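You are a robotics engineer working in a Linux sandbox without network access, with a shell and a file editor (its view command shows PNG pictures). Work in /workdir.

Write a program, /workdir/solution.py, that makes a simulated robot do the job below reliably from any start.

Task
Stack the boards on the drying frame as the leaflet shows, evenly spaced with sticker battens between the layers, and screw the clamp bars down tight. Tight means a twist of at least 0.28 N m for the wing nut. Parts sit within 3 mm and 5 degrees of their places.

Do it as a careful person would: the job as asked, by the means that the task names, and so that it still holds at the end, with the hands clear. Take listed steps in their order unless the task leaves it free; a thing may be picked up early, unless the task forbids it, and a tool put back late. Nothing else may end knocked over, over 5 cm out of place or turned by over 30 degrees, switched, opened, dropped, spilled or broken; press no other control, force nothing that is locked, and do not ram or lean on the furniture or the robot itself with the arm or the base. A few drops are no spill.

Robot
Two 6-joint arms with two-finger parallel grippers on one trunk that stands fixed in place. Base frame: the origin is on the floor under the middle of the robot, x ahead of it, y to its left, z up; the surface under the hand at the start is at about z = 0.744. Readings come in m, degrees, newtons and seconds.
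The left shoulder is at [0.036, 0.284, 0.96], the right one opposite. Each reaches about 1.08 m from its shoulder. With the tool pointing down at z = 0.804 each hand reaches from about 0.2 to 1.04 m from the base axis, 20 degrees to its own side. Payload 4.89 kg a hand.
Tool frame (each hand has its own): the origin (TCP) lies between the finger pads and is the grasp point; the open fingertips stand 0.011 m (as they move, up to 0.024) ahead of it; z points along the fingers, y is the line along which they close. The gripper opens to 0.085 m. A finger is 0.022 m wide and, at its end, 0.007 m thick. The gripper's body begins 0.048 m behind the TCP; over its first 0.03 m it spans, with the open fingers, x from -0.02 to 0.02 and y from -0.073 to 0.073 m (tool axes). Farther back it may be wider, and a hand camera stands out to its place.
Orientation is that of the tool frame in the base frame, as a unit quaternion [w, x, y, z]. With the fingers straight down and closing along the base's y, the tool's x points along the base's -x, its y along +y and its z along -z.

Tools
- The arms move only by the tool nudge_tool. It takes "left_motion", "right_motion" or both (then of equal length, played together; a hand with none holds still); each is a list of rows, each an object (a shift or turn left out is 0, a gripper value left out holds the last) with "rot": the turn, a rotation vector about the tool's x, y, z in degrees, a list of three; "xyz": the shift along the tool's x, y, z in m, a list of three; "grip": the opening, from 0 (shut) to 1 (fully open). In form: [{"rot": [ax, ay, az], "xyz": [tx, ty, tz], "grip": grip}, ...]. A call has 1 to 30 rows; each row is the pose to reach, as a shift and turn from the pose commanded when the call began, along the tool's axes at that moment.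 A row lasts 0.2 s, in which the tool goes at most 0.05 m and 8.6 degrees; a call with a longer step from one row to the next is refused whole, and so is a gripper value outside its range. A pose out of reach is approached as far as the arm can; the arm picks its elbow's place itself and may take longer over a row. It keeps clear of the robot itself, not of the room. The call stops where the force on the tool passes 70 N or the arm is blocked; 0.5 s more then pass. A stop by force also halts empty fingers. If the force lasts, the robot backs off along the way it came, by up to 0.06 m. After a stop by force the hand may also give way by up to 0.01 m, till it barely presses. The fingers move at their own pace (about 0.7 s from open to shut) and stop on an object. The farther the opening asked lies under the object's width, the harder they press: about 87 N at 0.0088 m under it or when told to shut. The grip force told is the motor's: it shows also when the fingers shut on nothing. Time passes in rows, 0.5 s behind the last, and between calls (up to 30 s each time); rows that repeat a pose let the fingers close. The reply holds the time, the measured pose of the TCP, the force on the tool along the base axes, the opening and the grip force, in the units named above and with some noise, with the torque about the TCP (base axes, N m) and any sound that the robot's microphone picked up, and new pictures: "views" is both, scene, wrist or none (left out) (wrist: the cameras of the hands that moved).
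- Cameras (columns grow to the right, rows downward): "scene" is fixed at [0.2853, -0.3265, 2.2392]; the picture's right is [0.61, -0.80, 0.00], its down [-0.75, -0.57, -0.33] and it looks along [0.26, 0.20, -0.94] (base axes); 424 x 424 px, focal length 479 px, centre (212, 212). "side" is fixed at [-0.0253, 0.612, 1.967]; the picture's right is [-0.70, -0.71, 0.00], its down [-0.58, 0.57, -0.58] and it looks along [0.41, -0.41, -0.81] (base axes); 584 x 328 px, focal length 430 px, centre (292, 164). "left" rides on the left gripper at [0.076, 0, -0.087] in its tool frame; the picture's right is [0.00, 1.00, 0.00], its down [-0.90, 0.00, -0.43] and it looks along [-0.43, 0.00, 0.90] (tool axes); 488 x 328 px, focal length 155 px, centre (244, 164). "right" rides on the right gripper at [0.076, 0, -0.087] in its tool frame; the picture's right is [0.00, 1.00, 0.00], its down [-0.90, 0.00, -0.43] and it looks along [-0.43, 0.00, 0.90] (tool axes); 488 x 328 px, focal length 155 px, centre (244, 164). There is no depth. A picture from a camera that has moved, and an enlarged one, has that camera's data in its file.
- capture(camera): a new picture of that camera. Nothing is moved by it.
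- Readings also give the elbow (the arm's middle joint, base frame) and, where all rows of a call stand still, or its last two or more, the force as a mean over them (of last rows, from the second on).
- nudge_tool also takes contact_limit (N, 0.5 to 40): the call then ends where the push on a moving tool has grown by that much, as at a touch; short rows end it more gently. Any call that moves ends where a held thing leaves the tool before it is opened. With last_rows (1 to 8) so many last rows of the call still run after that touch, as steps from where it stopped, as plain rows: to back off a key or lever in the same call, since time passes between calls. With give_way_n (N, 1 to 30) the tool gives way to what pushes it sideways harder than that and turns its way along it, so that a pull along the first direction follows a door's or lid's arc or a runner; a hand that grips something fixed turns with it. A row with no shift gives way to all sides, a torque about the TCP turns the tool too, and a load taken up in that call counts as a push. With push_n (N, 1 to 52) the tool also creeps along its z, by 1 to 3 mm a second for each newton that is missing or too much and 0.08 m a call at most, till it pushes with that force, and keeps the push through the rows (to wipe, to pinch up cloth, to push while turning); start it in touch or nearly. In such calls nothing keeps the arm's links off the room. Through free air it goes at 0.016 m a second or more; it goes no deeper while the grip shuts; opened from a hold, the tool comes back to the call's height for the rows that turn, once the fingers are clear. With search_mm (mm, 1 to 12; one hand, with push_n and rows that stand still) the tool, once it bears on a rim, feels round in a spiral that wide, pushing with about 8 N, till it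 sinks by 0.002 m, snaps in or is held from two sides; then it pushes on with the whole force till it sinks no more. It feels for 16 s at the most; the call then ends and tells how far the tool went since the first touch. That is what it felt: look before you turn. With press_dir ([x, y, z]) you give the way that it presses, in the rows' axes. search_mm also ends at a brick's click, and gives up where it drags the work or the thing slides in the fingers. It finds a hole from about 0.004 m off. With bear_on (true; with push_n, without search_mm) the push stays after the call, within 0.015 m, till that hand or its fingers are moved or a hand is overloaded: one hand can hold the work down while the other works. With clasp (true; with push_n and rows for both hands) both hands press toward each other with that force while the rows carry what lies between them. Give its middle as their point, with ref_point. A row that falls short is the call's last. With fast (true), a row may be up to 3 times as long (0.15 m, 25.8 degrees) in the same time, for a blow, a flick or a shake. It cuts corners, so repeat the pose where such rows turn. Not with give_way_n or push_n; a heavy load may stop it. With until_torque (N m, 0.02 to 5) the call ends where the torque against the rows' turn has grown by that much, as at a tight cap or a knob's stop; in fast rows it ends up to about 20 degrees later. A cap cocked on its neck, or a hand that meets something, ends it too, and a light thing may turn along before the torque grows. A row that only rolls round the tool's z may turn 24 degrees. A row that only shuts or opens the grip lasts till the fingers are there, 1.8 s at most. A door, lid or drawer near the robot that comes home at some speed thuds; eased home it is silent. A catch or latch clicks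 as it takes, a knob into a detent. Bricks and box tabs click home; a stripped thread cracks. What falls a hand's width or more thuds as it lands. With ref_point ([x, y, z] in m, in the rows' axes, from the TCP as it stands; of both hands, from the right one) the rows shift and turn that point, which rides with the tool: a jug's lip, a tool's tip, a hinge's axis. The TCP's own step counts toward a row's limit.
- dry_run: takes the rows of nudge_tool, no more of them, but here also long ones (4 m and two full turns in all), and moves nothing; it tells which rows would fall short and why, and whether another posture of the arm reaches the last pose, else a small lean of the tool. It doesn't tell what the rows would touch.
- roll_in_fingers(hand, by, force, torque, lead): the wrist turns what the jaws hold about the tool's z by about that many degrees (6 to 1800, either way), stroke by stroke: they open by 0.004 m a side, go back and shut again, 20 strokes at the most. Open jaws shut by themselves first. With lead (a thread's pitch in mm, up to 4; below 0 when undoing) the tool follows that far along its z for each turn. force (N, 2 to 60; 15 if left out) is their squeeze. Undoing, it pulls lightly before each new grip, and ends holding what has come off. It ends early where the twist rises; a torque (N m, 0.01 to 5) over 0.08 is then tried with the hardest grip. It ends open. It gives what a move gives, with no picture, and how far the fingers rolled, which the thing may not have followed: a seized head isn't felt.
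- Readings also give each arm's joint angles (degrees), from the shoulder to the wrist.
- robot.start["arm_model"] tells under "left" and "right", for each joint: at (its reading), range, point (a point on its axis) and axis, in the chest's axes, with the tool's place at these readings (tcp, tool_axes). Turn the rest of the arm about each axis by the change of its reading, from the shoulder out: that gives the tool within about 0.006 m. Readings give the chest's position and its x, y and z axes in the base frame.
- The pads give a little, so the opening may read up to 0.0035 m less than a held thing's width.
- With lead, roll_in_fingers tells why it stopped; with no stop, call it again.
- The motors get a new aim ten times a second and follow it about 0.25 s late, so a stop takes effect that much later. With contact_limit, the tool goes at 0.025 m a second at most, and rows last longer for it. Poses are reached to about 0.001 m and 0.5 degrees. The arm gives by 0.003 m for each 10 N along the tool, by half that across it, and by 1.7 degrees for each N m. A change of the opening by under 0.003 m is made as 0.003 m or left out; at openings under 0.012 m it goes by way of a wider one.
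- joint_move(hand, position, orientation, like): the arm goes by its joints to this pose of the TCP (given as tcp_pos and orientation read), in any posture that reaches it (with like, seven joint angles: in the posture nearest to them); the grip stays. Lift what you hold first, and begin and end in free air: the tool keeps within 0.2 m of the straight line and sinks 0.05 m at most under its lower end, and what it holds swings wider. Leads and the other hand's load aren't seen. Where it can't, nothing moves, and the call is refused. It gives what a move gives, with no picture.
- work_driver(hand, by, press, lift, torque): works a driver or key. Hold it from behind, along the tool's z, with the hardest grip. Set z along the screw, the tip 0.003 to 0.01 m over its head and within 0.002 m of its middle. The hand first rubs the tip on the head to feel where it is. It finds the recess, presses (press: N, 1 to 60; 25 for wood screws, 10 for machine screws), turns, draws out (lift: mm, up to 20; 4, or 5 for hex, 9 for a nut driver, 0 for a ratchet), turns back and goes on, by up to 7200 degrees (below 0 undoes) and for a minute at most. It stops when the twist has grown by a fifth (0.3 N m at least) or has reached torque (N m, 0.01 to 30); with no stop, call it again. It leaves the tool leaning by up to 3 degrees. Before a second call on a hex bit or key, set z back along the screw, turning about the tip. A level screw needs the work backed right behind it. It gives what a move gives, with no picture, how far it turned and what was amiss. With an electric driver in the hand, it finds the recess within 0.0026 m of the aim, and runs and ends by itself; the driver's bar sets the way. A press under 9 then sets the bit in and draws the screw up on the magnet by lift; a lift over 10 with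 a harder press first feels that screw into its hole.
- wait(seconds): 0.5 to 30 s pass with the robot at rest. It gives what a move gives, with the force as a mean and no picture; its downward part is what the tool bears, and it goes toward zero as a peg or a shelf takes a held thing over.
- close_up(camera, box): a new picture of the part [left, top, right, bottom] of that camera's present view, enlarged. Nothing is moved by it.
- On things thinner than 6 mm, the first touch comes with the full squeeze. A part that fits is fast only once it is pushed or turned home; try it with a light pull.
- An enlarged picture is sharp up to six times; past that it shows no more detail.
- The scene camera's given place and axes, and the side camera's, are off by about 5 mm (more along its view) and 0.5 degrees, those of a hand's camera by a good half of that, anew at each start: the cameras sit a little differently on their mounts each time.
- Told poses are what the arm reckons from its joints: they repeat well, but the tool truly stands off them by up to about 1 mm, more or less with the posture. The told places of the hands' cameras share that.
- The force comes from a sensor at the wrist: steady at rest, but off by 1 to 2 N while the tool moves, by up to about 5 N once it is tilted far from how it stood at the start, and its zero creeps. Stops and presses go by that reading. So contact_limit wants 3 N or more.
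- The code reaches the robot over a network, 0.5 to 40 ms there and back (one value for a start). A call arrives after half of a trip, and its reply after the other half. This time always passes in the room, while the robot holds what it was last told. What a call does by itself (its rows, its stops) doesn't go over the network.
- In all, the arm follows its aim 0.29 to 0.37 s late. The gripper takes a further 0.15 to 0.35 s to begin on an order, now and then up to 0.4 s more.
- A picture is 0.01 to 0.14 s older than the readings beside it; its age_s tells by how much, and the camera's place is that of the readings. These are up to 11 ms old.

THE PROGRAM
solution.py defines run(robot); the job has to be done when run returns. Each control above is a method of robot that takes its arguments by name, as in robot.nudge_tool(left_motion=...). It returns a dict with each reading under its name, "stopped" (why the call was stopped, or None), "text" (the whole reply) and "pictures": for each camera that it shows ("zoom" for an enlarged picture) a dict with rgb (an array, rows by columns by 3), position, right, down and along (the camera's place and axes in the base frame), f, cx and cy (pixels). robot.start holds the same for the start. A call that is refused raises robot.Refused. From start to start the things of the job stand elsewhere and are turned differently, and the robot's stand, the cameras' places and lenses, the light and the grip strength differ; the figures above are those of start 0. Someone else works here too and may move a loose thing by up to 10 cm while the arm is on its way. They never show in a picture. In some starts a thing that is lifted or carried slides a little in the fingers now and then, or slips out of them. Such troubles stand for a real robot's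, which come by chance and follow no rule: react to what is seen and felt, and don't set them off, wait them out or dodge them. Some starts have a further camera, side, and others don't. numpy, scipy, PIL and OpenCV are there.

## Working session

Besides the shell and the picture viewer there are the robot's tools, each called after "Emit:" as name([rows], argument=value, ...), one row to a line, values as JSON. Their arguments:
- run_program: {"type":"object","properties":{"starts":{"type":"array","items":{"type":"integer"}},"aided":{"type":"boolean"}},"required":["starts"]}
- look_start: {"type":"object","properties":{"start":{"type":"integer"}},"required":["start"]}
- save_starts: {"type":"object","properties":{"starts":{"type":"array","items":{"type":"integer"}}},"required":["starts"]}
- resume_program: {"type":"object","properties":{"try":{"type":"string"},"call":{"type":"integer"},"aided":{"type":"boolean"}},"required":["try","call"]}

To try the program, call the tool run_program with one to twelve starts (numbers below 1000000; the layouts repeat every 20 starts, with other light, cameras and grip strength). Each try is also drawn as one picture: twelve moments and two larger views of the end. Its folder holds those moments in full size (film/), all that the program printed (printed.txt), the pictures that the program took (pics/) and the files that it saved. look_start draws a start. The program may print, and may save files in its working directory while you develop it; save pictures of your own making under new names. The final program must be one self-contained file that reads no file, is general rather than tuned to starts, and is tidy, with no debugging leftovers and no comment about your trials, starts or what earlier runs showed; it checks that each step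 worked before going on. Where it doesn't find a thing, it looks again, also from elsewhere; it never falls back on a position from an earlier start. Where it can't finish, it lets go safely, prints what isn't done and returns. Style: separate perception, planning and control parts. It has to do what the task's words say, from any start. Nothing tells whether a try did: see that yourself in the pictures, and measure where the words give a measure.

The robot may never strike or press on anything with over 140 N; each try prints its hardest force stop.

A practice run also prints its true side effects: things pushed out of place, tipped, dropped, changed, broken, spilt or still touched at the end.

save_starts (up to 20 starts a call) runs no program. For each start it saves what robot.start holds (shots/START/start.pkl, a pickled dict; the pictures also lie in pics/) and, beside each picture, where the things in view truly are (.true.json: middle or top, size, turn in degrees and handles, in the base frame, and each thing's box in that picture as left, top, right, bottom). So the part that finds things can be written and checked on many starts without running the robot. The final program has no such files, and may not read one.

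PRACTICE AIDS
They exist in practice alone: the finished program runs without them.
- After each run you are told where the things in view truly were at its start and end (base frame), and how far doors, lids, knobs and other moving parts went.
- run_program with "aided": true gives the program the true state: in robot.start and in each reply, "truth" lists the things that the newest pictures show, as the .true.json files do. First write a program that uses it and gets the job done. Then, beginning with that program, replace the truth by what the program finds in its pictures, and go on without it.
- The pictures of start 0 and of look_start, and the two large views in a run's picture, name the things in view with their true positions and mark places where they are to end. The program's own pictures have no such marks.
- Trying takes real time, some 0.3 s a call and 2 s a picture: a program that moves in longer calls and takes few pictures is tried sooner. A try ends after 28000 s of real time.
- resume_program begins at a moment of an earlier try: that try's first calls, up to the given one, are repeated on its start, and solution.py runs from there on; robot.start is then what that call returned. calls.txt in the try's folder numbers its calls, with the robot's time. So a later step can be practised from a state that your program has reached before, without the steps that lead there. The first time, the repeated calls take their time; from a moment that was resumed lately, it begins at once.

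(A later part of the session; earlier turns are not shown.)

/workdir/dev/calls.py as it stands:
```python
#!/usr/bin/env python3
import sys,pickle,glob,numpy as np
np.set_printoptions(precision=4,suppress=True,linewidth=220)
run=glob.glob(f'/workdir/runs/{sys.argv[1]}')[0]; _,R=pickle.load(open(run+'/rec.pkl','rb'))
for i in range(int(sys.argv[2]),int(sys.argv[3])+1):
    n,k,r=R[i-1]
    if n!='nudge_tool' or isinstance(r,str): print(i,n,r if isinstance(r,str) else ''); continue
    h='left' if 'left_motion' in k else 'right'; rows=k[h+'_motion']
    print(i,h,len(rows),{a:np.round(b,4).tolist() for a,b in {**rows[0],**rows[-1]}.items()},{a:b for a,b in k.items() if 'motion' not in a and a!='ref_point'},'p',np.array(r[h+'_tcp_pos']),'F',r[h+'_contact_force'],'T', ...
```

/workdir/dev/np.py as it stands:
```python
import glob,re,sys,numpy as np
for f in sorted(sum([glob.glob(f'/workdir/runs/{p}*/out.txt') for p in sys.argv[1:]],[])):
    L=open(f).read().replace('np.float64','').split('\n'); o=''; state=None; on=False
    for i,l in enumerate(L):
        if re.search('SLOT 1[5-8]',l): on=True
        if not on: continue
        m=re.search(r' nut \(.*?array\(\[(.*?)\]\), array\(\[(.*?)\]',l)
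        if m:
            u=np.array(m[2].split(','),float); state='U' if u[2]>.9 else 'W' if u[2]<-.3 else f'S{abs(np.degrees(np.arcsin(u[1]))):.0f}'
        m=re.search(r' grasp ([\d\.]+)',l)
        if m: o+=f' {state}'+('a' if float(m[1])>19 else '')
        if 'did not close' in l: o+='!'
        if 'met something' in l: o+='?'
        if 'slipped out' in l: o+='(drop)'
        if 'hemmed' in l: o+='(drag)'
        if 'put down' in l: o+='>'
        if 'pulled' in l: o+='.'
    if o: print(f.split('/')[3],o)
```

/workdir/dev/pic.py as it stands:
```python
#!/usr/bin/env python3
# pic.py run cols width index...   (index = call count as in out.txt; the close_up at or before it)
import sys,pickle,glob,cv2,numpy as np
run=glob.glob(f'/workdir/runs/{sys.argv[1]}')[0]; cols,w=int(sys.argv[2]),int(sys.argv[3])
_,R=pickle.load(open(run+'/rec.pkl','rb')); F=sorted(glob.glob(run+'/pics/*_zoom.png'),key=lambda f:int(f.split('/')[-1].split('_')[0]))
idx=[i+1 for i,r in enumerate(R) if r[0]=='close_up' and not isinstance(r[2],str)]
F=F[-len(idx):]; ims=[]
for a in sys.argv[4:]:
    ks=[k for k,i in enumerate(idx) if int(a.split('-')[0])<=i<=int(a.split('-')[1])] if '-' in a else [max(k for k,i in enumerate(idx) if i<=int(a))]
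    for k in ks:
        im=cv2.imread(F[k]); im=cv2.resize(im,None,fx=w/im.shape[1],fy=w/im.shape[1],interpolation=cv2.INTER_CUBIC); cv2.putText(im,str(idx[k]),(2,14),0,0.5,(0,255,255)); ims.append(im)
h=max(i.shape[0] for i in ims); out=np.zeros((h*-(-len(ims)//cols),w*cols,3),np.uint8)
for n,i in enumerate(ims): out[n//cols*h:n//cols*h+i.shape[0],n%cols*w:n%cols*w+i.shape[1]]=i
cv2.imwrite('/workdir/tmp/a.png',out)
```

```bash
cd /workdir; python3 dev/np.py 035; n=$(grep -a "SETBACK" runs/035_start321/out.txt | head -1 | sed 's/^\[\([0-9]*\) .*/\1/'); SKIP="RESULT" dev/L 035_start321 $((n-10)) $((n+9)) 200; python3 dev/calls.py 035_start321 $((n-3)) $((n+1)) | cut -c1-200; echo; n=$(grep -a "SETBACK the wing nut" runs/035_start338/out.txt | head -1 | sed 's/^\[\([0-9]*\) .*/\1/');  SKIP="RESULT\|SLOT\|rolls\|left the tool\|DROPPED" dev/L 035_start338 $((n-28)) 2000 135 | sed 's/SETBACK the fingers did not close on the wing nut/MISS/; s/array//g'
```

```text
035_start321  S0> U. U> U. S0> U. S0> U.
035_start322  U. S0> S20! S20>(drop) U. S0> U. S0> U.
035_start324  S0> U. U. S0> S20! S20> S20! S0> U. S20> U.
035_start326  S0> U. S0> S20>(drop) W> S20! S20! S0> U. U. S20! S20! S20> U.
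035_start329  S0> U. S0> U. S0> U. S0> U.
035_start331  S0> U. S0> U. S0> U. S0> U.
035_start332  S0> U. S0> U. S0> U. S0> U.
035_start338  S0(drop) W> S20! S20! S0> U. U. S0> S20> U. S20>(drop) S20! S20! S20(drop) S20! S20> S20! S20! S20! S20> S20! S20!!
[554 1026s] SLOT 16 wing nut
[563 1052s] ~ stopped in row 7 (left hand): the force on the tool passed its limit at 80 N (the readings are from after the stop); the commanded pose is now the measured one
[563 1052s] SETBACK stopped in row 7 (left hand): the force on the tool passed its limit at 80 N (the readings are from after the stop); the commanded pose is now the measured one [0.9253 0.2751 0.948
[563 1052s] SLOT 16 wing nut
[567 1063s] nut (0.99, array([0.3075, 0.2391, 0.7517]), array([0., 0., 1.]), '[-0.3 -0.1 0. ]mm [ 0. 0. 179.99]deg')
[569 1070s] grasp 14.49 right [0.005 0. 0.0291] [ 0.3387 -0.0479 -0.9397] 0.0562 room 0.0077 roll 72
[572 1081s] still there 0.94 0.97 [-0.8 0.5 -0.1]mm [0. 0. 0.]deg
560 close_up 
561 left 6 {'xyz': [0.0003, 0.0, 0.0008], 'rot': [0.0506, -0.0079, 0.0349]} {} p [0.8688 0.2294 0.97  ] F [-1.3, 0.4, -0.4] T [-0.01, -0.07, 0.02] gap 0.0853 0.0 
562 close_up 
563 left 7 {'xyz': [0.019, 0.0779, 0.049], 'rot': [-0.064, -0.01, 1.4211]} {} p [0.9253 0.2751 0.9483] F [-0.4, -0.6, -0.1] T [0.07, -0.07, 0.02] gap 0.0853 0.0 stopped in row 7 (left hand): 
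564 left 26 {'xyz': [0.1433, -0.6664, -0.0136], 'rot': [0.0998, 0.0619, 44.1948]} {} p [0.2471 0.2068 0.9597] F [-0.2, -0.8, -0.2] T [0.15, -0.03, 0.0] gap 0.0853 0.1 

[486 846s] load 1.0 1.0 [ 0.2 0.1 -0.1]mm [ 0. -0.07 -0.04]deg gap 0.0319
[487 846s] frame 0.95 0.87 [-0. -0.1 0. ]mm [0. 0. 0.03]deg
[490 849s] load 0.99 1.0 [-0.2 0.2 0.3]mm [-0. 0.23 -0.11]deg gap 0.0319
[494 857s] seat 0.0002 [ 0.1 -0.3 -1.2] [0.04 0.02 0.03] [ 0.1 -0.7 -0.2]mm [-0.13 0.2 0.13]deg
[499 864s] frame 0.91 0.85 [-0. 0.1 0. ]mm [ 0. 0. -0.02]deg
[505 877s] nut (0.98, ([ 0.4744, -0.1463, 0.7397]), ([-1., 0., 0.]), '[ 0. 0.2 -0.2]mm [ 0.14 0. -0. ]deg')
[506 877s] grasp 8.35 right [-0.0175 0. 0.0211] [ 0.2578 0.2248 -0.9397] 0.0562 room 0.0054 roll -27
[508 883s] still there 0.92 0.96 [ 1.1 0.1 -1.2]mm [0. 0. 0.]deg
[512 889s] load 0.95 0.99 [ 0.2 0.1 -1. ]mm [-0.13 0.12 0.46]deg gap 0.042
[514 891s] SETBACK the wing nut slipped out of the fingers [ 0.4671 -0.1536 0.7979]
[519 903s] nut (0.23, ([ 0.4753, -0.1443, 0.7382]), ([-0.8192, 0. , -0.5736]), '[-4.7 0.4 -4.6]mm [37.69 33.63 11.88]deg')
[523 908s] nut (0.91, ([ 0.4657, -0.1563, 0.7382]), ([-0.8192, 0. , -0.5736]), '[-0.1 -0.1 0.1]mm [-0.13 -0. -0.09]deg')
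[524 908s] grasp 8.7 right [-0.0151 0. 0.0047] [-0. 0. -1.] 0.0562 room 0.0048 roll -30
[526 913s] still there 0.98 0.96 [ 1.6 0.1 -0.3]mm [0. 0. 0.]deg
[530 920s] load 0.94 0.86 [ 0.6 0. -0.5]mm [-0.66 -0.99 0.9 ]deg gap 0.042
[532 921s] load 0.98 0.94 [0.3 0.1 0.4]mm [-0.01 -0.3 -0.17]deg gap 0.042
[533 921s] put down [ 0.6479 -0.3606 0.7397] [-0.5178 -0.1993 -0.8319] -21
[535 927s] load 0.95 0.87 [1.1 0.3 0.7]mm [ 0.35 -5.72 0.57]deg gap 0.042
[537 931s] down [ 0.1 0.4 -0.2]mm [ 0.3 -0.31 -0.03]deg [ 0. -1.4 0.3]
[546 945s] nut (0.96, ([ 0.6397, -0.3671, 0.7397]), ([-0.9397, -0.342 , 0. ]), '[ 0. -1.9 -0.7]mm [ -3.96 -0.7 -19.99]deg')
[547 945s] grasp 10.22 right [-0.0169 -0.0016 0.0153] [-0.0735 0.1761 -0.9816] 0.0562 room 0.0003 roll -36
[549 949s] still there 0.93 0.97 [ 1.1 0.2 -0.3]mm [0. 0. 0.]deg
[552 957s] MISS [ 0.637 -0.3711 0.7624]
[559 968s] nut (0.96, ([ 0.6404, -0.3689, 0.7397]), ([-0.9397, -0.342 , 0. ]), '[ 0. -1.2 -0.3]mm [ -2.74 -0.48 -20. ]deg')
[560 968s] grasp 13.2 right [-0.0169 -0.0016 0.0153] [-0.0763 0.1749 -0.9816] 0.0562 room 0.0003 roll 143
[562 974s] still there 0.91 0.94 [ 1.4 -0. 0.5]mm [0. 0. 0.]deg
[565 982s] MISS [ 0.6385 -0.3736 0.7627]
[572 996s] nut (1.0, ([ 0.5034, -0.2428, 0.7397]), ([-1., 0., 0.]), '[ 0. 0.6 -0.4]mm [ 0.38 -0. -0. ]deg')
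[573 996s] grasp 8.24 right [-0.0175 0. 0.0211] [ 0.2501 0.2333 -0.9397] 0.0562 room 0.0054 roll -44
[575 1001s] still there 0.92 0.96 [ 1. -0.2 -1.1]mm [0. 0. 0.]deg
[579 1008s] load 0.97 0.99 [ 0.6 0.4 -1.3]mm [-0.1 0.44 0.32]deg gap 0.042
[581 1009s] load 0.98 1.0 [ 0. 0.1 -0. ]mm [ 0.13 -0.21 -0.04]deg gap 0.042
[582 1009s] put down [ 0.7278 -0.3347 0.7306] [-0.6173 0.48 -0.6233] 17
[584 1016s] load 1.0 1.0 [-0.2 -0.2 0.2]mm [ 0.08 -0.4 -0. ]deg gap 0.042
[586 1019s] down [-0.3 -0.1 -0.1]mm [ 0.19 0.19 -0.02]deg [ 0.2 -1.8 0.1]
[593 1032s] nut (0.98, ([ 0.7318, -0.337 , 0.7415]), ([0., 0., 1.]), '[-0.2 -0. 0. ]mm [0. 0. 0.26]deg')
[594 1032s] grasp 0.17 right [0. 0. 0.0305] [ 0. 0. -1.] 0.0562 room 0.0118 roll 32
[596 1037s] still there 0.97 0.97 [-0.3 0.3 -1.1]mm [0. 0. 0.]deg
[600 1043s] load 0.96 0.97 [ 0. 0.6 -0.2]mm [-0.07 0.33 0.16]deg gap 0.042
[602 1045s] load 0.99 1.0 [-0.1 -0.1 -0.3]mm [ 0.14 0.08 -0.05]deg gap 0.042
[605 1053s] load 0.99 0.99 [ 0.3 -0.3 0.2]mm [ 0.46 -0.49 -0.22]deg gap 0.042
[606 1053s] rod 0.96 [ 0.5 -0.2 0. ]mm [0. 0. 0.]deg
[609 1058s] ~ stopped in row 9 (right hand): touch
[610 1060s] ~ stopped in row 4 (right hand): touch
[610 1060s] on rod [-1.4 -0.2 0.1] [-0.4 0.1 3.5]mm [-0.24 -0.1 0.04]deg
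[611 1060s] load 0.99 1.0 [-0.1 -0.1 0.3]mm [-0.1 0.26 0.09]deg gap 0.042
[611 1060s] tilt [0.2044 0.3462]
[612 1066s] started [-1.8 -0.6 3.3] [ 0.01 -0.05 0.06] [ 0.8068 -0.1268 0.9174]
[613 1068s] pulled [ 0.5 -2.9 -3.4] [ 0.02 -0.09 0.05] [ 0.8068 -0.1268 0.9175]
[619 1077s] stroke 90 90.0 [1. 1.2 0.5] [ 0.02 -0.17 0.06] 0.0209 [ 0.8067 -0.1269 0.9137]
[622 1084s] stroke 184 90.0 [ 0. 0.4 -0.1] [ 0.17 -0.16 0.07] 0.0209 [ 0.8069 -0.1264 0.9128]
[625 1091s] stroke 184 89.9 [ 0.3 0.6 -0.4] [ 0.07 -0.04 0.04] 0.0209 [ 0.8068 -0.1268 0.9125]
[628 1099s] stroke 184 90.2 [ 0.1 -0.5 -0.4] [ 0.2 -0.04 0.02] 0.0211 [ 0.8068 -0.1265 0.9122]
[631 1106s] stroke 184 89.7 [0.5 0.9 0.6] [ 0.15 -0.06 0.03] 0.0211 [ 0.8067 -0.127 0.9117]
[634 1113s] stroke 184 90.0 [0.2 1.1 0. ] [ 0. -0.05 0.03] 0.0211 [ 0.8067 -0.1268 0.9112]
[637 1120s] stroke 184 90.2 [ 1.8 0.3 -0.5] [ 0.11 -0.04 0.05] 0.0211 [ 0.807 -0.1264 0.9103]
[640 1127s] stroke 184 90.2 [ 0.9 0.7 -0.1] [ 0.11 -0.06 0.05] 0.0211 [ 0.8071 -0.1268 0.9097]
[643 1134s] stroke 184 89.9 [ 0.7 0.5 -0.4] [ 0.11 -0.1 0.06] 0.0211 [ 0.8068 -0.1268 0.9092]
[646 1141s] stroke 165 70.7 [-0.1 1.3 -0.1] [ 0.16 -0.03 0.06] 0.0216 [ 0.8066 -0.1266 0.9085]
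[655 1157s] nut (0.65, ([0.9679, 0.1416, 0.7382]), ([-0.8192, 0. , -0.5736]), '[-4.7 2.3 10.4]mm [-20.32 34.6 -6.41]deg')
[659 1168s] nut (1.0, ([ 0.4604, -0.0853, 0.7415]), ([0., 0., 1.]), '[-0.1 0. 0. ]mm [0. 0. 0.04]deg')
[660 1168s] grasp 0.23 right [0. 0. 0.0305] [ 0. 0. -1.] 0.0562 room 0.0118 roll 35
[662 1173s] still there 0.94 0.92 [-0.7 0.2 -1.1]mm [0. 0. 0.]deg
[666 1180s] load 0.99 1.0 [-0.6 0.2 -0.3]mm [ 0.01 0.14 -0.24]deg gap 0.042
[668 1182s] load 1.0 1.0 [ 0.3 0.1 -0.3]mm [-0.16 -0.01 0.15]deg gap 0.042
[671 1189s] load 1.0 1.0 [ 0.4 -0.3 0. ]mm [ 0.01 -0.26 0.02]deg gap 0.042
[672 1189s] rod 0.96 [-0.1 -0. 0. ]mm [0. 0. 0.]deg
[675 1195s] ~ stopped in row 11 (right hand): touch
[676 1196s] ~ stopped in row 4 (right hand): touch
[676 1196s] on rod [-0.4 -0.6 0.9] [-0.4 0.3 3.6]mm [ 0.01 0.11 -0.06]deg
[677 1196s] load 0.99 1.0 [-0.4 0.2 -0.4]mm [-0.07 0.65 0.08]deg gap 0.042
[677 1196s] tilt [ 0.6376 -0.2243]
[678 1203s] started [-1.3 -3.2 5.6] [ 0.06 -0.04 0.06] [ 0.6124 -0.2059 0.9171]
[679 1204s] pulled [ 1.3 -2.2 -5.6] [ 0.02 -0.15 0.05] [ 0.6123 -0.2059 0.9172]
[685 1213s] stroke 90 90.0 [0.6 0.2 0.5] [ 0.09 -0.01 0.04] 0.0209 [ 0.6115 -0.2056 0.9134]
[688 1220s] stroke 184 90.0 [0.3 0.4 0.1] [ 0.03 -0.05 0.05] 0.0209 [ 0.6118 -0.2059 0.9131]
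[691 1228s] stroke 184 90.0 [-0.6 -0.1 0.9] [ 0.01 -0.14 0.06] 0.0211 [ 0.6122 -0.2059 0.9126]
[694 1235s] stroke 184 90.0 [0.3 0.4 0. ] [ 0.1 -0.03 0.05] 0.0211 [ 0.6122 -0.2058 0.9121]
[697 1242s] stroke 184 89.9 [0.2 0. 0.4] [ 0.1 -0.06 0.07] 0.0211 [ 0.612 -0.2058 0.9106]
[700 1249s] stroke 184 90.0 [0.8 0. 0.7] [0.04 0.03 0.05] 0.0211 [ 0.6119 -0.2058 0.9101]
[703 1256s] stroke 184 89.9 [ 0.6 -0.3 0.4] [ 0.09 -0.03 0.04] 0.0216 [ 0.612 -0.2059 0.9096]
[706 1263s] stroke 120 26.2 [ 0.2 -1.5 0.1] [ 0.08 -0.13 0.04] 0.0216 [ 0.6119 -0.2062 0.9095]
[716 1288s] nut (0.95, ([ 0.4594, -0.0084, 0.7397]), ([-1., 0., 0.]), '[ 0. 0.3 -0. ]mm [-0.04 -0. 0. ]deg')
[717 1288s] grasp 12.75 left [-0.0174 0. 0.005 ] [ 0.1619 0.5503 -0.8192] 0.0562 room 0.0033 roll 55
[719 1292s] still there 0.97 1.0 [ 2.4 0.1 -0.2]mm [0. 0. 0.]deg
[723 1299s] load 0.98 1.0 [-0.7 0.1 0.3]mm [ 0.02 -1.71 -0.26]deg gap 0.042
[725 1305s] load 1.0 1.0 [ 0.3 -0.1 -0.2]mm [-0.04 0.45 1.73]deg gap 0.042
[726 1305s] put down [0.5286 0.1743 0.7397] [-0.5495 0.0934 -0.8303] -5
[728 1311s] load 0.96 0.96 [-0.3 0.4 -0.2]mm [ 0.11 2.31 -0.37]deg gap 0.042
[730 1315s] down [-0.2 -0.5 -0.8]mm [-0.15 0.08 0.13]deg [-0.5 -0.5 3.2]
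[739 1330s] nut (0.94, ([0.5183, 0.1725, 0.7397]), ([-0.9397, -0.342 , 0. ]), '[ 0. 3.1 -0.8]mm [ -0.38 -0.07 -20. ]deg')
[740 1330s] grasp 10.21 left [-0.0169 -0.0016 0.0153] [ 0.0241 0.1893 -0.9816] 0.0562 room 0.0003 roll -12
[742 1333s] still there 0.94 0.92 [ 0.9 0.4 -0.2]mm [0. 0. 0.]deg
[746 1340s] load 0.95 0.94 [ 0.2 0.1 -0.3]mm [-0.33 0.11 1.93]deg gap 0.042
[748 1341s] load 0.99 1.0 [ 0.3 -0.1 -0.2]mm [-0.09 -0.09 0.01]deg gap 0.042
[749 1341s] put down [0.5179 0.1757 0.7306] [-0.7551 -0.4292 -0.4955] -16
[749 1341s] low route 0.04 14
[751 1346s] load 0.97 0.98 [ 0.3 0.2 -0. ]mm [-0.35 -0.35 -0.55]deg gap 0.042
[753 1349s] down [-0.4 0.2 0. ]mm [-0.09 -0.01 0.21]deg [ 1.8 -0.7 -0.3]
[760 1361s] nut (1.0, ([0.5223, 0.1813, 0.7415]), ([0., 0., 1.]), '[0.1 0.4 0. ]mm [0. 0. 0.07]deg')
[762 1361s] grasp 0.03 left [0. 0. 0.0305] [-0. 0. -1.] 0.0562 room 0.0118 roll -44
[764 1365s] still there 0.95 0.95 [ 0.5 -0.1 -1. ]mm [0. 0. 0.]deg
[768 1372s] load 0.98 1.0 [ 0. -0.3 0.2]mm [ 0.09 -0.27 0.01]deg gap 0.042
[770 1374s] load 0.99 0.99 [-0.2 0.1 -0.1]mm [-0.28 0.14 -0.22]deg gap 0.042
[772 1379s] load 1.0 1.0 [ 0.4 0.1 -0.2]mm [ 0.06 -0.35 0.06]deg gap 0.042
[773 1379s] rod 0.97 [-0.2 0.2 0. ]mm [0. 0. 0.]deg
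[776 1384s] ~ stopped in row 9 (left hand): touch
[777 1385s] ~ stopped in row 3 (left hand): touch
[777 1385s] on rod [-1. -0.1 0.9] [-0.1 -0.1 3.1]mm [ 0.11 -0.04 0.1 ]deg
[778 1385s] load 1.0 1.0 [-0.1 0.3 -0.2]mm [ 0.35 -0.02 0.12]deg gap 0.042
[778 1385s] tilt [0.5807 0.139 ]
[779 1392s] started [-1.3 0.2 5.1] [0.07 0.01 0.06] [0.7229 0.0767 0.9177]
[780 1393s] pulled [-0.4 -0.5 -7.2] [ 0.04 -0.06 0.01] [0.7229 0.0767 0.9177]
[786 1402s] stroke 90 90.0 [-0.1 0.8 0.5] [ 0.08 -0.11 0.03] 0.0209 [0.7232 0.0762 0.9142]
[789 1409s] stroke 184 90.2 [-0.9 0. -0.1] [ 0.12 -0.11 0.04] 0.0209 [0.7232 0.0766 0.9135]
[792 1416s] stroke 184 89.9 [-0.7 -0.4 0.2] [ 0.06 -0.07 0.04] 0.0211 [0.7233 0.0764 0.9127]
[795 1424s] stroke 184 90.1 [-1. -0.5 -0.1] [ 0.09 -0.14 0.02] 0.0211 [0.7233 0.0765 0.9123]
[798 1430s] stroke 184 90.1 [-1.3 -0.5 0.5] [ 0.11 -0.1 0.05] 0.0211 [0.7234 0.0765 0.9111]
[801 1438s] stroke 184 89.8 [ 0.1 -1. -0.2] [ 0.07 -0.1 0.03] 0.0211 [0.723 0.0764 0.9107]
[804 1445s] stroke 184 90.2 [-0.6 -0.2 0. ] [ 0.05 -0.05 0.02] 0.0216 [0.723 0.0764 0.9105]
[807 1452s] stroke 184 89.9 [-0.8 -0.7 -0.1] [ 0.13 -0.09 0.04] 0.0216 [0.7233 0.0768 0.91 ]
[810 1459s] stroke 184 89.8 [ 0. 0.8 -0.1] [ 0.07 -0.09 0.03] 0.0216 [0.7233 0.0762 0.909 ]
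[813 1465s] stroke 31 -63.7 [-1.5 -0.4 -0.4] [ 0.08 -0.05 0.03] 0.0209 [0.723 0.076 0.9088]
[823 1491s] nut None
[829 1502s] nut (0.97, ([ 0.642 , -0.3711, 0.7398]), ([-0.9397, -0.342 , 0. ]), '[-0.9 2.4 -0.6]mm [-1.04 -0.38 0. ]deg')
[830 1502s] grasp 13.19 right [-0.0169 -0.0016 0.0153] [-0.0796 0.1734 -0.9816] 0.0562 room 0.0004 roll -38
[830 1502s] drag wing nut [-0.0125 0.0273 0. ] -7.3 -7.0 True
[832 1507s] still there 0.93 0.92 [ 1.6 0.4 -1.1]mm [0. 0. 0.]deg
[836 1514s] load 0.99 1.0 [ 0.3 0.1 -0.5]mm [-1.43 -0.27 1.41]deg gap 0.042
[838 1515s] load 0.97 1.0 [ 0.5 -0.2 -0.3]mm [-0.11 -0.08 -0.26]deg gap 0.042
[839 1515s] put down [ 0.7277 -0.3346 0.7306] [-0.4365 0.7503 -0.4966] 26
[839 1515s] low route 0.04 17
[841 1518s] SETBACK the wing nut slipped out of the fingers [ 0.6401 -0.3773 0.7985]
[846 1528s] nut None
[850 1536s] nut (0.54, ([ 0.66 , -0.3676, 0.7415]), ([0., 0., 1.]), '[ 9.1 -0.2 18.2]mm [-10.48 -89.56 10.48]deg')
[854 1541s] nut (0.9, ([ 0.6721, -0.3605, 0.7397]), ([-0.9397, -0.342 , 0. ]), '[ 0. 0.2 -0.3]mm [ 3.9 0.69 -19.99]deg')
[855 1541s] grasp 10.79 right [-0.0169 -0.0016 0.0153] [ 0.0323 -0.1881 -0.9816] 0.0562 room 0.0003 roll 168
[857 1548s] still there 0.95 0.89 [ 0.8 1.3 -0.6]mm [0. 0. 0.]deg
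[858 1552s] ~ stopped in row 13 (right hand): touch
[860 1556s] MISS [ 0.6766 -0.3558 0.7624]
[868 1572s] nut (0.87, ([ 0.6722, -0.3576, 0.7397]), ([-0.9397, -0.342 , 0. ]), '[ 0. 0.2 -0.7]mm [ 1.8 0.32 -20. ]deg')
[869 1572s] grasp 12.68 right [-0.0169 -0.0016 0.0153] [ 0.0417 -0.1862 -0.9816] 0.0562 room 0.0003 roll -15
[871 1575s] still there 0.91 0.96 [1. 0.5 0.3]mm [0. 0. 0.]deg
[872 1579s] ~ stopped in row 13 (right hand): touch
[874 1582s] MISS [ 0.676 -0.3534 0.7622]
[879 1593s] nut None
[885 1604s] nut (0.89, ([ 0.6718, -0.3561, 0.7397]), ([-0.9397, -0.342 , 0. ]), '[ 0. -0.3 -0.5]mm [ 1.88 0.33 -20. ]deg')
[886 1604s] grasp 10.77 right [-0.0169 -0.0016 0.0153] [ 0.0472 -0.1849 -0.9816] 0.0562 room 0.0003 roll 163
[886 1604s] drag wing nut [ 0.0017 -0.0068 0. ] -7.07 -7.0 True
[888 1612s] still there 0.95 0.95 [ 0.8 1.1 -0.6]mm [0. 0. 0.]deg
[892 1619s] load 0.96 0.96 [ 1. 0.1 -0.6]mm [-0.53 -0.01 0.93]deg gap 0.042
[894 1622s] SETBACK the wing nut slipped out of the fingers [ 0.6752 -0.3506 0.7988]
[899 1632s] nut (0.5, ([ 0.659 , -0.3629, 0.7415]), ([0., 0., 1.]), '[ 9.1 -4.6 9.6]mm [ -8.16 -89.73 8.16]deg')
[903 1638s] nut (0.9, ([ 0.6778, -0.3602, 0.7397]), ([-0.9397, -0.342 , 0. ]), '[ 0. -0.8 -0.1]mm [ 1.13 0.2 -20. ]deg')
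[904 1638s] grasp 10.73 right [-0.0169 -0.0016 0.0153] [ 0.0917 -0.1673 -0.9816] 0.0562 room 0.0003 roll 148
[904 1638s] drag wing nut [ 0.0034 -0.0061 0. ] -7.07 -7.0 True
[906 1646s] still there 0.98 0.97 [ 1.2 0.9 -0.6]mm [0. 0. 0.]deg
[909 1654s] MISS [ 0.681 -0.355 0.7622]
[915 1668s] nut None
[921 1679s] nut (0.88, ([ 0.6771, -0.3585, 0.7397]), ([-0.9397, -0.342 , 0. ]), '[ 0. -1.4 -1. ]mm [ -1.2 -0.21 -20. ]deg')
[922 1679s] grasp 12.71 right [-0.0169 -0.0016 0.0153] [ 0.0967 -0.1645 -0.9816] 0.0562 room 0.0003 roll -34
[924 1682s] still there 0.94 1.0 [0.9 0.4 0.5]mm [0. 0. 0.]deg
[928 1689s] load 0.96 1.0 [ 0.1 -0.7 0.1]mm [-0.2 0.26 0.96]deg gap 0.042
[930 1690s] load 0.94 0.98 [ 0. 0. -0.1]mm [-0.12 0.06 0.13]deg gap 0.042
[931 1690s] put down [ 0.6336 -0.3545 0.7397] [ 0.1263 0.0485 -0.9908] 58
[931 1690s] low route 0.04 17
[933 1696s] load 0.94 0.94 [0. 0.3 0.5]mm [-0.36 0.07 1.06]deg gap 0.042
[935 1700s] down [-0.3 0.1 0.3]mm [-0.13 -0.26 -0.01]deg [ 0.2 -0.7 1.7]
[942 1714s] nut None
[948 1726s] nut (0.94, ([ 0.6406, -0.3635, 0.7397]), ([-0.9397, -0.342 , 0. ]), '[ 0. 0.1 -0.4]mm [ 0.41 0.07 -20. ]deg')
[949 1726s] grasp 10.51 right [-0.0169 -0.0016 0.0153] [-0.1759 -0.0739 -0.9816] 0.0562 room 0.0003 roll -118
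[949 1726s] drag wing nut [-0.0065 -0.0027 0. ] -7.07 -7.0 True
[951 1733s] still there 0.96 0.92 [ 1. 0.7 -0.7]mm [0. 0. 0.]deg
[954 1740s] MISS [ 0.6459 -0.3661 0.7624]
[959 1750s] nut None
[965 1761s] nut (0.98, ([ 0.6431, -0.3621, 0.7398]), ([-0.9397, -0.342 , 0. ]), '[-0.9 2.3 -0.3]mm [-2.11 -0.77 0. ]deg')
[966 1761s] grasp 12.88 right [-0.0169 -0.0016 0.0153] [-0.1729 -0.0807 -0.9816] 0.0562 room 0.0004 roll 60
[968 1765s] still there 0.94 0.98 [0.7 0.1 0.3]mm [0. 0. 0.]deg
[971 1772s] MISS [ 0.648 -0.3644 0.7624]
[976 1783s] nut None
[982 1794s] nut (0.97, ([ 0.6452, -0.3609, 0.7397]), ([-0.9397, -0.342 , 0. ]), '[ 0. 0.2 -0.6]mm [ 0.8 0.14 -20. ]deg')
[983 1794s] grasp 10.52 right [-0.0169 -0.0016 0.0153] [-0.1694 -0.0878 -0.9816] 0.0562 room 0.0003 roll -122
[983 1794s] drag wing nut [-0.0062 -0.0032 0. ] -7.07 -7.0 True
[985 1802s] still there 0.96 0.89 [ 0.8 0.6 -0.3]mm [0. 0. 0.]deg
[988 1809s] MISS [ 0.6505 -0.3627 0.7625]
[993 1819s] nut None
[999 1829s] nut (0.97, ([ 0.6475, -0.3595, 0.7398]), ([-0.9397, -0.342 , 0. ]), '[-0.9 2.3 -0.2]mm [-1.47 -0.53 -0. ]deg')
[1000 1829s] grasp 12.87 right [-0.0169 -0.0016 0.0153] [-0.167 -0.0924 -0.9816] 0.0562 room 0.0004 roll 57
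[1002 1834s] still there 0.92 0.97 [0.6 0. 0.1]mm [0. 0. 0.]deg
[1006 1840s] load 0.96 0.98 [ 0.1 -0.2 -0.7]mm [-0.4 -0.44 0.28]deg gap 0.042
[1008 1842s] load 0.96 0.95 [ 0.6 -0.4 0.4]mm [-0.13 0.14 -0.11]deg gap 0.042
[1009 1842s] put down [ 0.6336 -0.3545 0.7397] [ 0.1422 0.0619 -0.9879] 58
[1009 1842s] low route 0.04 7
[1011 1846s] load 0.95 0.93 [ 0.1 0.3 -0.3]mm [-0.17 0.05 0.84]deg gap 0.042
[1013 1849s] down [-0.2 0.3 0. ]mm [-0.16 -0.28 -0.11]deg [-0.2 -0.2 1. ]
[1020 1863s] nut None
[1026 1875s] nut (0.91, ([ 0.6446, -0.3609, 0.7397]), ([-0.9397, -0.342 , 0. ]), '[ 0. 8.4 -0.7]mm [ 3.34 0.59 -19.99]deg')
[1027 1875s] grasp 10.49 right [-0.0169 -0.0016 0.0153] [-0.1804 -0.0621 -0.9816] 0.0562 room 0.0003 roll -114
[1027 1875s] drag wing nut [-0.0066 -0.0023 0. ] -7.07 -7.0 True
[1029 1882s] still there 0.96 0.92 [ 1.3 0.6 -0.7]mm [0. 0. 0.]deg
[1032 1890s] MISS [ 0.6503 -0.3641 0.7622]
[1037 1901s] nut None
[1043 1911s] nut (0.95, ([ 0.6482, -0.3599, 0.7398]), ([-0.9397, -0.342 , 0. ]), '[-1.2 3.2 0.3]mm [-1.46 -0.53 -0. ]deg')
[1044 1911s] grasp 12.9 right [-0.0169 -0.0016 0.0153] [-0.1787 -0.067 -0.9816] 0.0562 room 0.0004 roll 64
[1044 1911s] drag wing nut [-0.0066 -0.0025 0. ] -7.07 -7.0 True
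[1046 1917s] still there 0.93 0.96 [1. 0.1 0.1]mm [0. 0. 0.]deg
[1049 1925s] MISS [ 0.654 -0.3625 0.7623]
[1049 1925s] GIVEUP the fingers did not close on the wing nut
[1050 1931s] END real 1686 cpu 185
```

```bash
cd /workdir && grep -a "loose" runs/035_start321/out.txt | sed 's/.*cla/cla/' | cut -c1-300; python3 dev/calls.py 035_start321 555 563 | cut -c1-130; python3 dev/pic.py 035_start321 2 600 560 562; python3 - <<'E'
import cv2,numpy as np
a=cv2.imread('/workdir/tmp/a.png'); ims=[cv2.imread(f'/workdir/shots/1/pics/000_{c}.png') for c in('left','scene')]
ims=[cv2.resize(i,(600,int(600*i.shape[0]/i.shape[1])),interpolation=cv2.INTER_CUBIC) for i in ims]
b=np.zeros((600,1200,3),np.uint8); b[:ims[0].shape[0],:600]=ims[0]; b[:,600:]=ims[1]
cv2.imwrite('/workdir/tmp/a.png',np.vstack([a,b]))
E
```

```text
cla', [0.69, -0.13])]
555 right 30 {'xyz': [-0.3939, -0.7202, -0.1717], 'rot': [0.0245, 0.0396, -34.4778]} {} p [ 0.4232 -0.7498  1.1196] F [-0.1, 0.1, 
556 right 8 {'xyz': [0.1171, -0.0634, -0.0303], 'rot': [-0.0062, 0.007, -6.3848]} {} p [ 0.2997 -0.7995  1.1497] F [-0.7, -0.3, 0.
557 left 30 {'xyz': [-0.5628, -0.5328, 0.1737], 'rot': [-0.0329, -0.0055, 68.3806]} {} p [0.8635 0.2671 0.9772] F [-1.7, -0.4, 1.5
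558 left 4 {'xyz': [-0.0379, -0.0089, 0.0064], 'rot': [-0.0012, -0.0003, 2.5326]} {} p [0.869  0.2283 0.9708] F [-1.7, 0.6, 1.9] T
559 left 1 {'grip': 1.0} {} p [0.8686 0.2293 0.9698] F [-2.0, 0.0, -0.1] T [0.02, -0.1, 0.02] gap 0.0853 0.1 
560 close_up 
561 left 6 {'xyz': [0.0003, 0.0, 0.0008], 'rot': [0.0506, -0.0079, 0.0349]} {} p [0.8688 0.2294 0.97  ] F [-1.3, 0.4, -0.4] T [-0.
562 close_up 
563 left 7 {'xyz': [0.019, 0.0779, 0.049], 'rot': [-0.064, -0.01, 1.4211]} {} p [0.9253 0.2751 0.9483] F [-0.4, -0.6, -0.1] T [0.0
```

View /workdir/tmp/a.png

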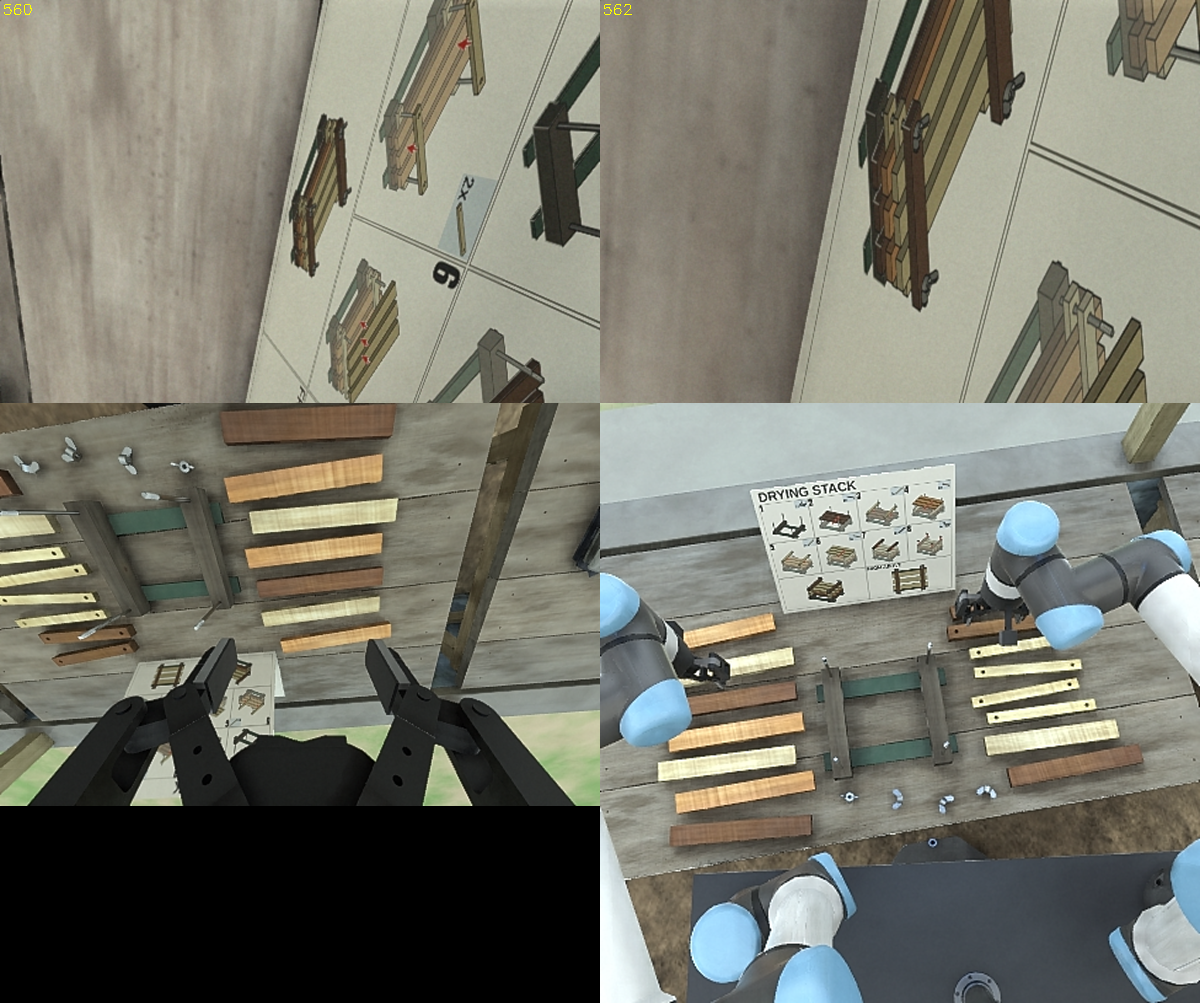

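```bash
cd /workdir && wc -l src/* && cat src/a_head.py src/c_models.py
```

```text
    18 src/a_head.py
   161 src/b_geom.py
   259 src/c_models.py
   199 src/d_see.py
   351 src/e_find.py
   367 src/f_plan.py
   287 src/g_control.py
   328 src/h_scout.py
   319 src/i_job.py
  2289 total
"""Build the drying stack: boards, sticker battens, clamp bars and wing nuts.

The file has five parts: geometry and models, perception, planning, control, and the job itself.
Lengths are in metres and angles in degrees; a pose is a 4 x 4 matrix.
"""
import copy
import itertools
from collections import Counter
from dataclasses import dataclass
from functools import lru_cache

import cv2
import numpy as np
from scipy import ndimage
from scipy.linalg import block_diag
from scipy.spatial.distance import cdist
from scipy.spatial.transform import Rotation



# ======================================================================================
# Models
# ======================================================================================

ROD_X, ROD_Y, ROD_TOP = 0.110, 0.105, 0.160  # in the frame's axes: x along the boards, z from the table
RODS = [(x, y) for x in (-ROD_X, ROD_X) for y in (-ROD_Y, ROD_Y)]
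STRIP_Y, STRIP_WIDTH, STRIP_TOP = 0.080, 0.040, 0.010
BEARER_TOP = 0.046
BOARD_PITCH = 0.062
BOSS_RADIUS, BOSS_HEIGHT = 0.0091, 0.011
WING = np.array([(7.4, 2.5), (11.1, 2.5), (21.1, 11.8), (21.1, 18.9), (18.3, 21.7), (12.2, 20.8), (6.2, 11)]) / 1000
UPRIGHT, ON_SIDE, WINGS_DOWN = 0, 90, 125  # the tilts at which a nut comes to rest
THREAD_PITCH = 0.00125
HIGH_ON_ROD = 0.003  # a nut so far over its bar has not been run down
STACK_GIVE = 0.001  # how far the stack sinks under the nuts
FULL_GAP = 0.085
ROUGH_TABLE_HEIGHT = 0.744


@dataclass(frozen=True, eq=False)
class Kind:
    """A sort of part. Its origin is the middle of its underside; its length runs along x, its width along y."""
    name: str
    length: float
    width: float
    height: float
    shape: Shape
    wood: str = ""


@dataclass(eq=False)
class Body:
    shape: Shape
    pose: np.ndarray
    kind: Kind = None

    @property
    def position(self):
        return self.pose[:3, 3]

    @property
    def middle(self):
        return apply(self.pose, (0, 0, self.kind.height / 2))

    @property
    def corners(self):
        return apply(self.pose, self.shape.corners)

    @property
    def bottom(self):
        return self.corners[:, 2].min()

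    @property
    def top(self):
        return self.corners[:, 2].max()

    @property
    def points(self):
        return apply(self.pose, self.shape.points)

    def carried_by(self, pose):
        """This body, given in the axes of something that has that pose."""
        return self.at(pose @ self.pose)

    def at(self, pose):
        return Body(self.shape, pose, self.kind)

    def clearance(self, points):
        return self.shape.clearance(apply(inverse(self.pose), points))

    def hides(self, points, eye, margin):
        back = inverse(self.pose)
        return self.shape.hides(apply(back, points), apply(back, eye), margin)


def part(kind, pose):
    return Body(kind.shape, pose, kind)


def centred(kind, pose):
    """The part that has its middle at a pose."""
    return part(kind, pose @ shift(z=-kind.height / 2))


def upper_face(timber):
    """The pose of the middle of that long face which is turned up most, its width, and the depth of wood under it."""
    kind = timber.kind
    quarters = max(range(4), key=lambda count: (timber.pose @ turn(x=90 * count))[2, 2])
    width, depth = (kind.height, kind.width) if quarters % 2 else (kind.width, kind.height)
    return timber.pose @ shift(z=kind.height / 2) @ turn(x=90 * quarters) @ shift(z=depth / 2), width, depth


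def face_grid(body, grown, height, rows):
    """Points in rows along a piece of timber, whose outline is grown or shrunk first."""
    x, y = np.meshgrid(np.linspace(*span(body.kind.length + 2 * grown), 30),
                       np.linspace(*span(body.kind.width + 2 * grown), rows))
    return apply(body.pose, np.c_[x.ravel(), y.ravel(), np.full(x.size, height)])


def overlap(a, b):
    """Whether two parts claim the same room."""
    return (b.clearance(face_grid(a, -0.004, a.kind.height / 2, 3)) < 0).mean() > 0.1


def room_between(a, b, enough=0.03):
    """The clearance of two bodies, or `enough` if it is more."""
    room = enough
    for one, other in ((a, b), (b, a)):
        points, corners = one.points, other.corners
        points = points[((points > corners.min(0) - enough) & (points < corners.max(0) + enough)).all(1)]
        if len(points):
            room = min(room, other.clearance(points).min())
    return room


def timber_kind(name, wood, length, width, height, holes=()):
    rims = [edge for x in holes for edge in hole_rim(0.005, (x, 0), height, UP) + hole_rim(0.005, (x, 0), 0, -UP)]
    return Kind(name, length, width, height, Shape([block(span(length), span(width), (0, height))], rims), wood)


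def nut_kind():
    wings = [Prism(WING, -0.0016, 0.0016, turn(z=side) @ turn(x=90)) for side in (-90, 90)]
    rims = hole_rim(0.0042, (0, 0), BOSS_HEIGHT, UP) + hole_rim(0.0042, (0, 0), 0, -UP)
    shape = Shape([cylinder(BOSS_RADIUS, (0, BOSS_HEIGHT))] + wings, rims, spacing=0.004)
    return Kind("wing nut", 2 * BOSS_RADIUS, 2 * WING[:, 0].max(), WING[:, 1].max(), shape)


def frame_shape():
    prisms = [block(span(0.30), span(STRIP_WIDTH, y), (0, STRIP_TOP)) for y in (-STRIP_Y, STRIP_Y)]
    prisms += [block(span(0.04, x), span(0.25), (STRIP_TOP, BEARER_TOP)) for x in (-ROD_X, ROD_X)]
    for rod in RODS:
        prisms += [cylinder(0.004, (BEARER_TOP, ROD_TOP - 0.002), rod, count=12),
                   cylinder(0.003, (ROD_TOP - 0.002, ROD_TOP), rod, count=12)]
    return Shape(prisms)


def fingertip(gap):
    """How far the fingertips stand ahead of the TCP at an opening."""
    return np.sqrt(0.0572 ** 2 - (gap / 2 - 0.005) ** 2) - 0.0327


@lru_cache(maxsize=64)
def jaws_shape(gap):
    tip, pad = fingertip(gap), gap / 2
    finger = [(pad, tip - 0.045), (pad + 0.033, tip - 0.045), (pad + 0.013, tip - 0.005), (pad, tip - 0.005)]
    links = [(0.005, -0.082), (0.069, -0.082), (pad + 0.033, tip - 0.045), (pad, tip - 0.045)]
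    prisms = [block(span(0.04), span(0.05), (-0.082, -0.05))]
    for side in (turn(z=-90) @ turn(x=90), turn(z=90) @ turn(x=90)):
        prisms += [block((pad, pad + 0.008), (tip - 0.038, tip), span(0.022), side),
                   Prism(finger, -0.009, 0.009, side), Prism(links, -0.02, 0.02, side)]
    return Shape(prisms, spacing=0.008)


DARK, ORANGE, PALE = (timber_kind(f"{wood} board", wood, 0.30, 0.042, 0.018) for wood in ("dark", "orange", "pale"))
BATTEN = timber_kind("sticker batten", "pale", 0.25, 0.024, 0.014, holes=(-ROD_Y, ROD_Y))
BAR = timber_kind("clamp bar", "dark", 0.25, 0.032, 0.022, holes=(-ROD_Y, ROD_Y))
BOARDS = (DARK, ORANGE, PALE)
NUT = nut_kind()
FRAME = frame_shape()
ROD_TIP = Shape([cylinder(0.004, (-0.008, -0.0025)), cylinder(0.003, (-0.0001, 0))], spacing=0.002)
HOUSING = Shape([block((-0.054, 0.038), span(0.076), (-0.15, -0.084)),  # the gripper's motor and the hand camera
                 block((0.066, 0.099), span(0.028), (-0.125, -0.085))], spacing=0.008)


def resting_nut(spot, yaw, tilt, floor, roll=0.0):
    """A nut on a level floor, with its middle over a spot and its wings tilted toward the yaw."""
    nut = centred(NUT, shift(*spot[:2]) @ turn(z=yaw) @ turn(y=tilt) @ turn(z=roll))
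    return nut.carried_by(shift(z=floor - nut.bottom))


def leaflet_slots():
    """The parts in the leaflet's order, posed in the frame's axes."""
    slots, height = [], BEARER_TOP
    for kind in (DARK, BATTEN, ORANGE, BATTEN, PALE, BAR):
        if kind in BOARDS:
            slots += [part(kind, shift(0, y, height)) for y in (0, BOARD_PITCH, -BOARD_PITCH)]
        else:
            slots += [part(kind, shift(x, 0, height) @ turn(z=90)) for x in (-ROD_X, ROD_X)]
        height += kind.height
    return slots + [part(NUT, shift(*rod, height)) for rod in RODS]


SLOTS = leaflet_slots()


@lru_cache(maxsize=4)
def stack_shape(slots):
    """The frame with the timber in those slots, as one rigid thing."""
    return Shape(FRAME.prisms + [block(span(slot.kind.length), span(slot.kind.width), (0, slot.kind.height), slot.pose)
                                 for slot in slots if slot.kind is not NUT])


class Bench:
    """What is known of the work: the frame, the part in each filled slot (in the frame's axes), the loose parts."""

    def __init__(self):
        self.frame, self.table = None, ROUGH_TABLE_HEIGHT
        self.filled, self.loose = {}, []
        self.strays = []  # parts that fell or lie out of place, each where it was last seen
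        self.outline = None  # round the piece of the table that has been seen to bear things
        self.misses = []  # the tool poses of picks that failed
        self.vacated = []  # the poses that parts were picked from

    @property
    def stack(self):
        return [self.frame] + [body.carried_by(self.frame.pose) for body in self.filled.values()]

    @property
    def open_slots(self):
        return [slot for slot in SLOTS if slot not in self.filled]

    @property
    def ceiling(self):
        return self.table + ROD_TOP + 0.03

    def target(self, slot):
        return slot.carried_by(self.frame.pose)

    def slot_for(self, body):
        """The next open slot; but within its layer, the one that the part lies in, or at least no other part does."""
        def hindrance(slot):
            target = self.target(slot)
            return any(overlap(target, other) for other in self.strays if other is not body), not overlap(target, body)

        return min((slot for slot in self.open_slots if slot.position[2] == self.open_slots[0].position[2]),
                   key=hindrance)

    def neighbours(self, body, distance=0.45):
        return self.stack + [other for other in self.loose + self.strays
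                             if other is not body and flat_distance(other.pose, body.pose) < distance]

    def forget(self, body):
        self.loose = [other for other in self.loose if other is not body]
        self.strays = [other for other in self.strays if other is not body]

    def note_moved(self, body):
        """Notes a part that the hand has left at a place where it has not been seen yet."""
        (self.loose if body.kind is NUT else self.strays).append(body)

    def suspect_missing(self, pose):
        """Takes timber that is unaccounted for to lie near a pose."""
        known, wanted = ([body.kind for body in bodies] for bodies in (self.stack + self.loose + self.strays, SLOTS))
        self.strays += [part(kind, shift(*pose[:2, 3], self.table) @ turn(z=heading(pose[:, 0])))
                        for kind in BOARDS + (BATTEN, BAR) if known.count(kind) < wanted.count(kind)]

    def stands_high(self, slot):
        return self.filled[slot].position[2] > slot.position[2] + HIGH_ON_ROD

    def is_screwed_on(self, nut):
        return any(flat_distance(nut.pose, self.target(slot).pose) < 0.02 for slot in self.filled if slot.kind is NUT)

    def misses_on(self, body):
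        return sum(body.clearance(apply(pose, [(0, 0, 0.015)]))[0] < 0.01 for pose in self.misses)

    def margin_of(self, points):
        """How far some points stay inside the outline."""
        return min(cv2.pointPolygonTest(self.outline, point[:2].tolist(), True) for point in points)
```

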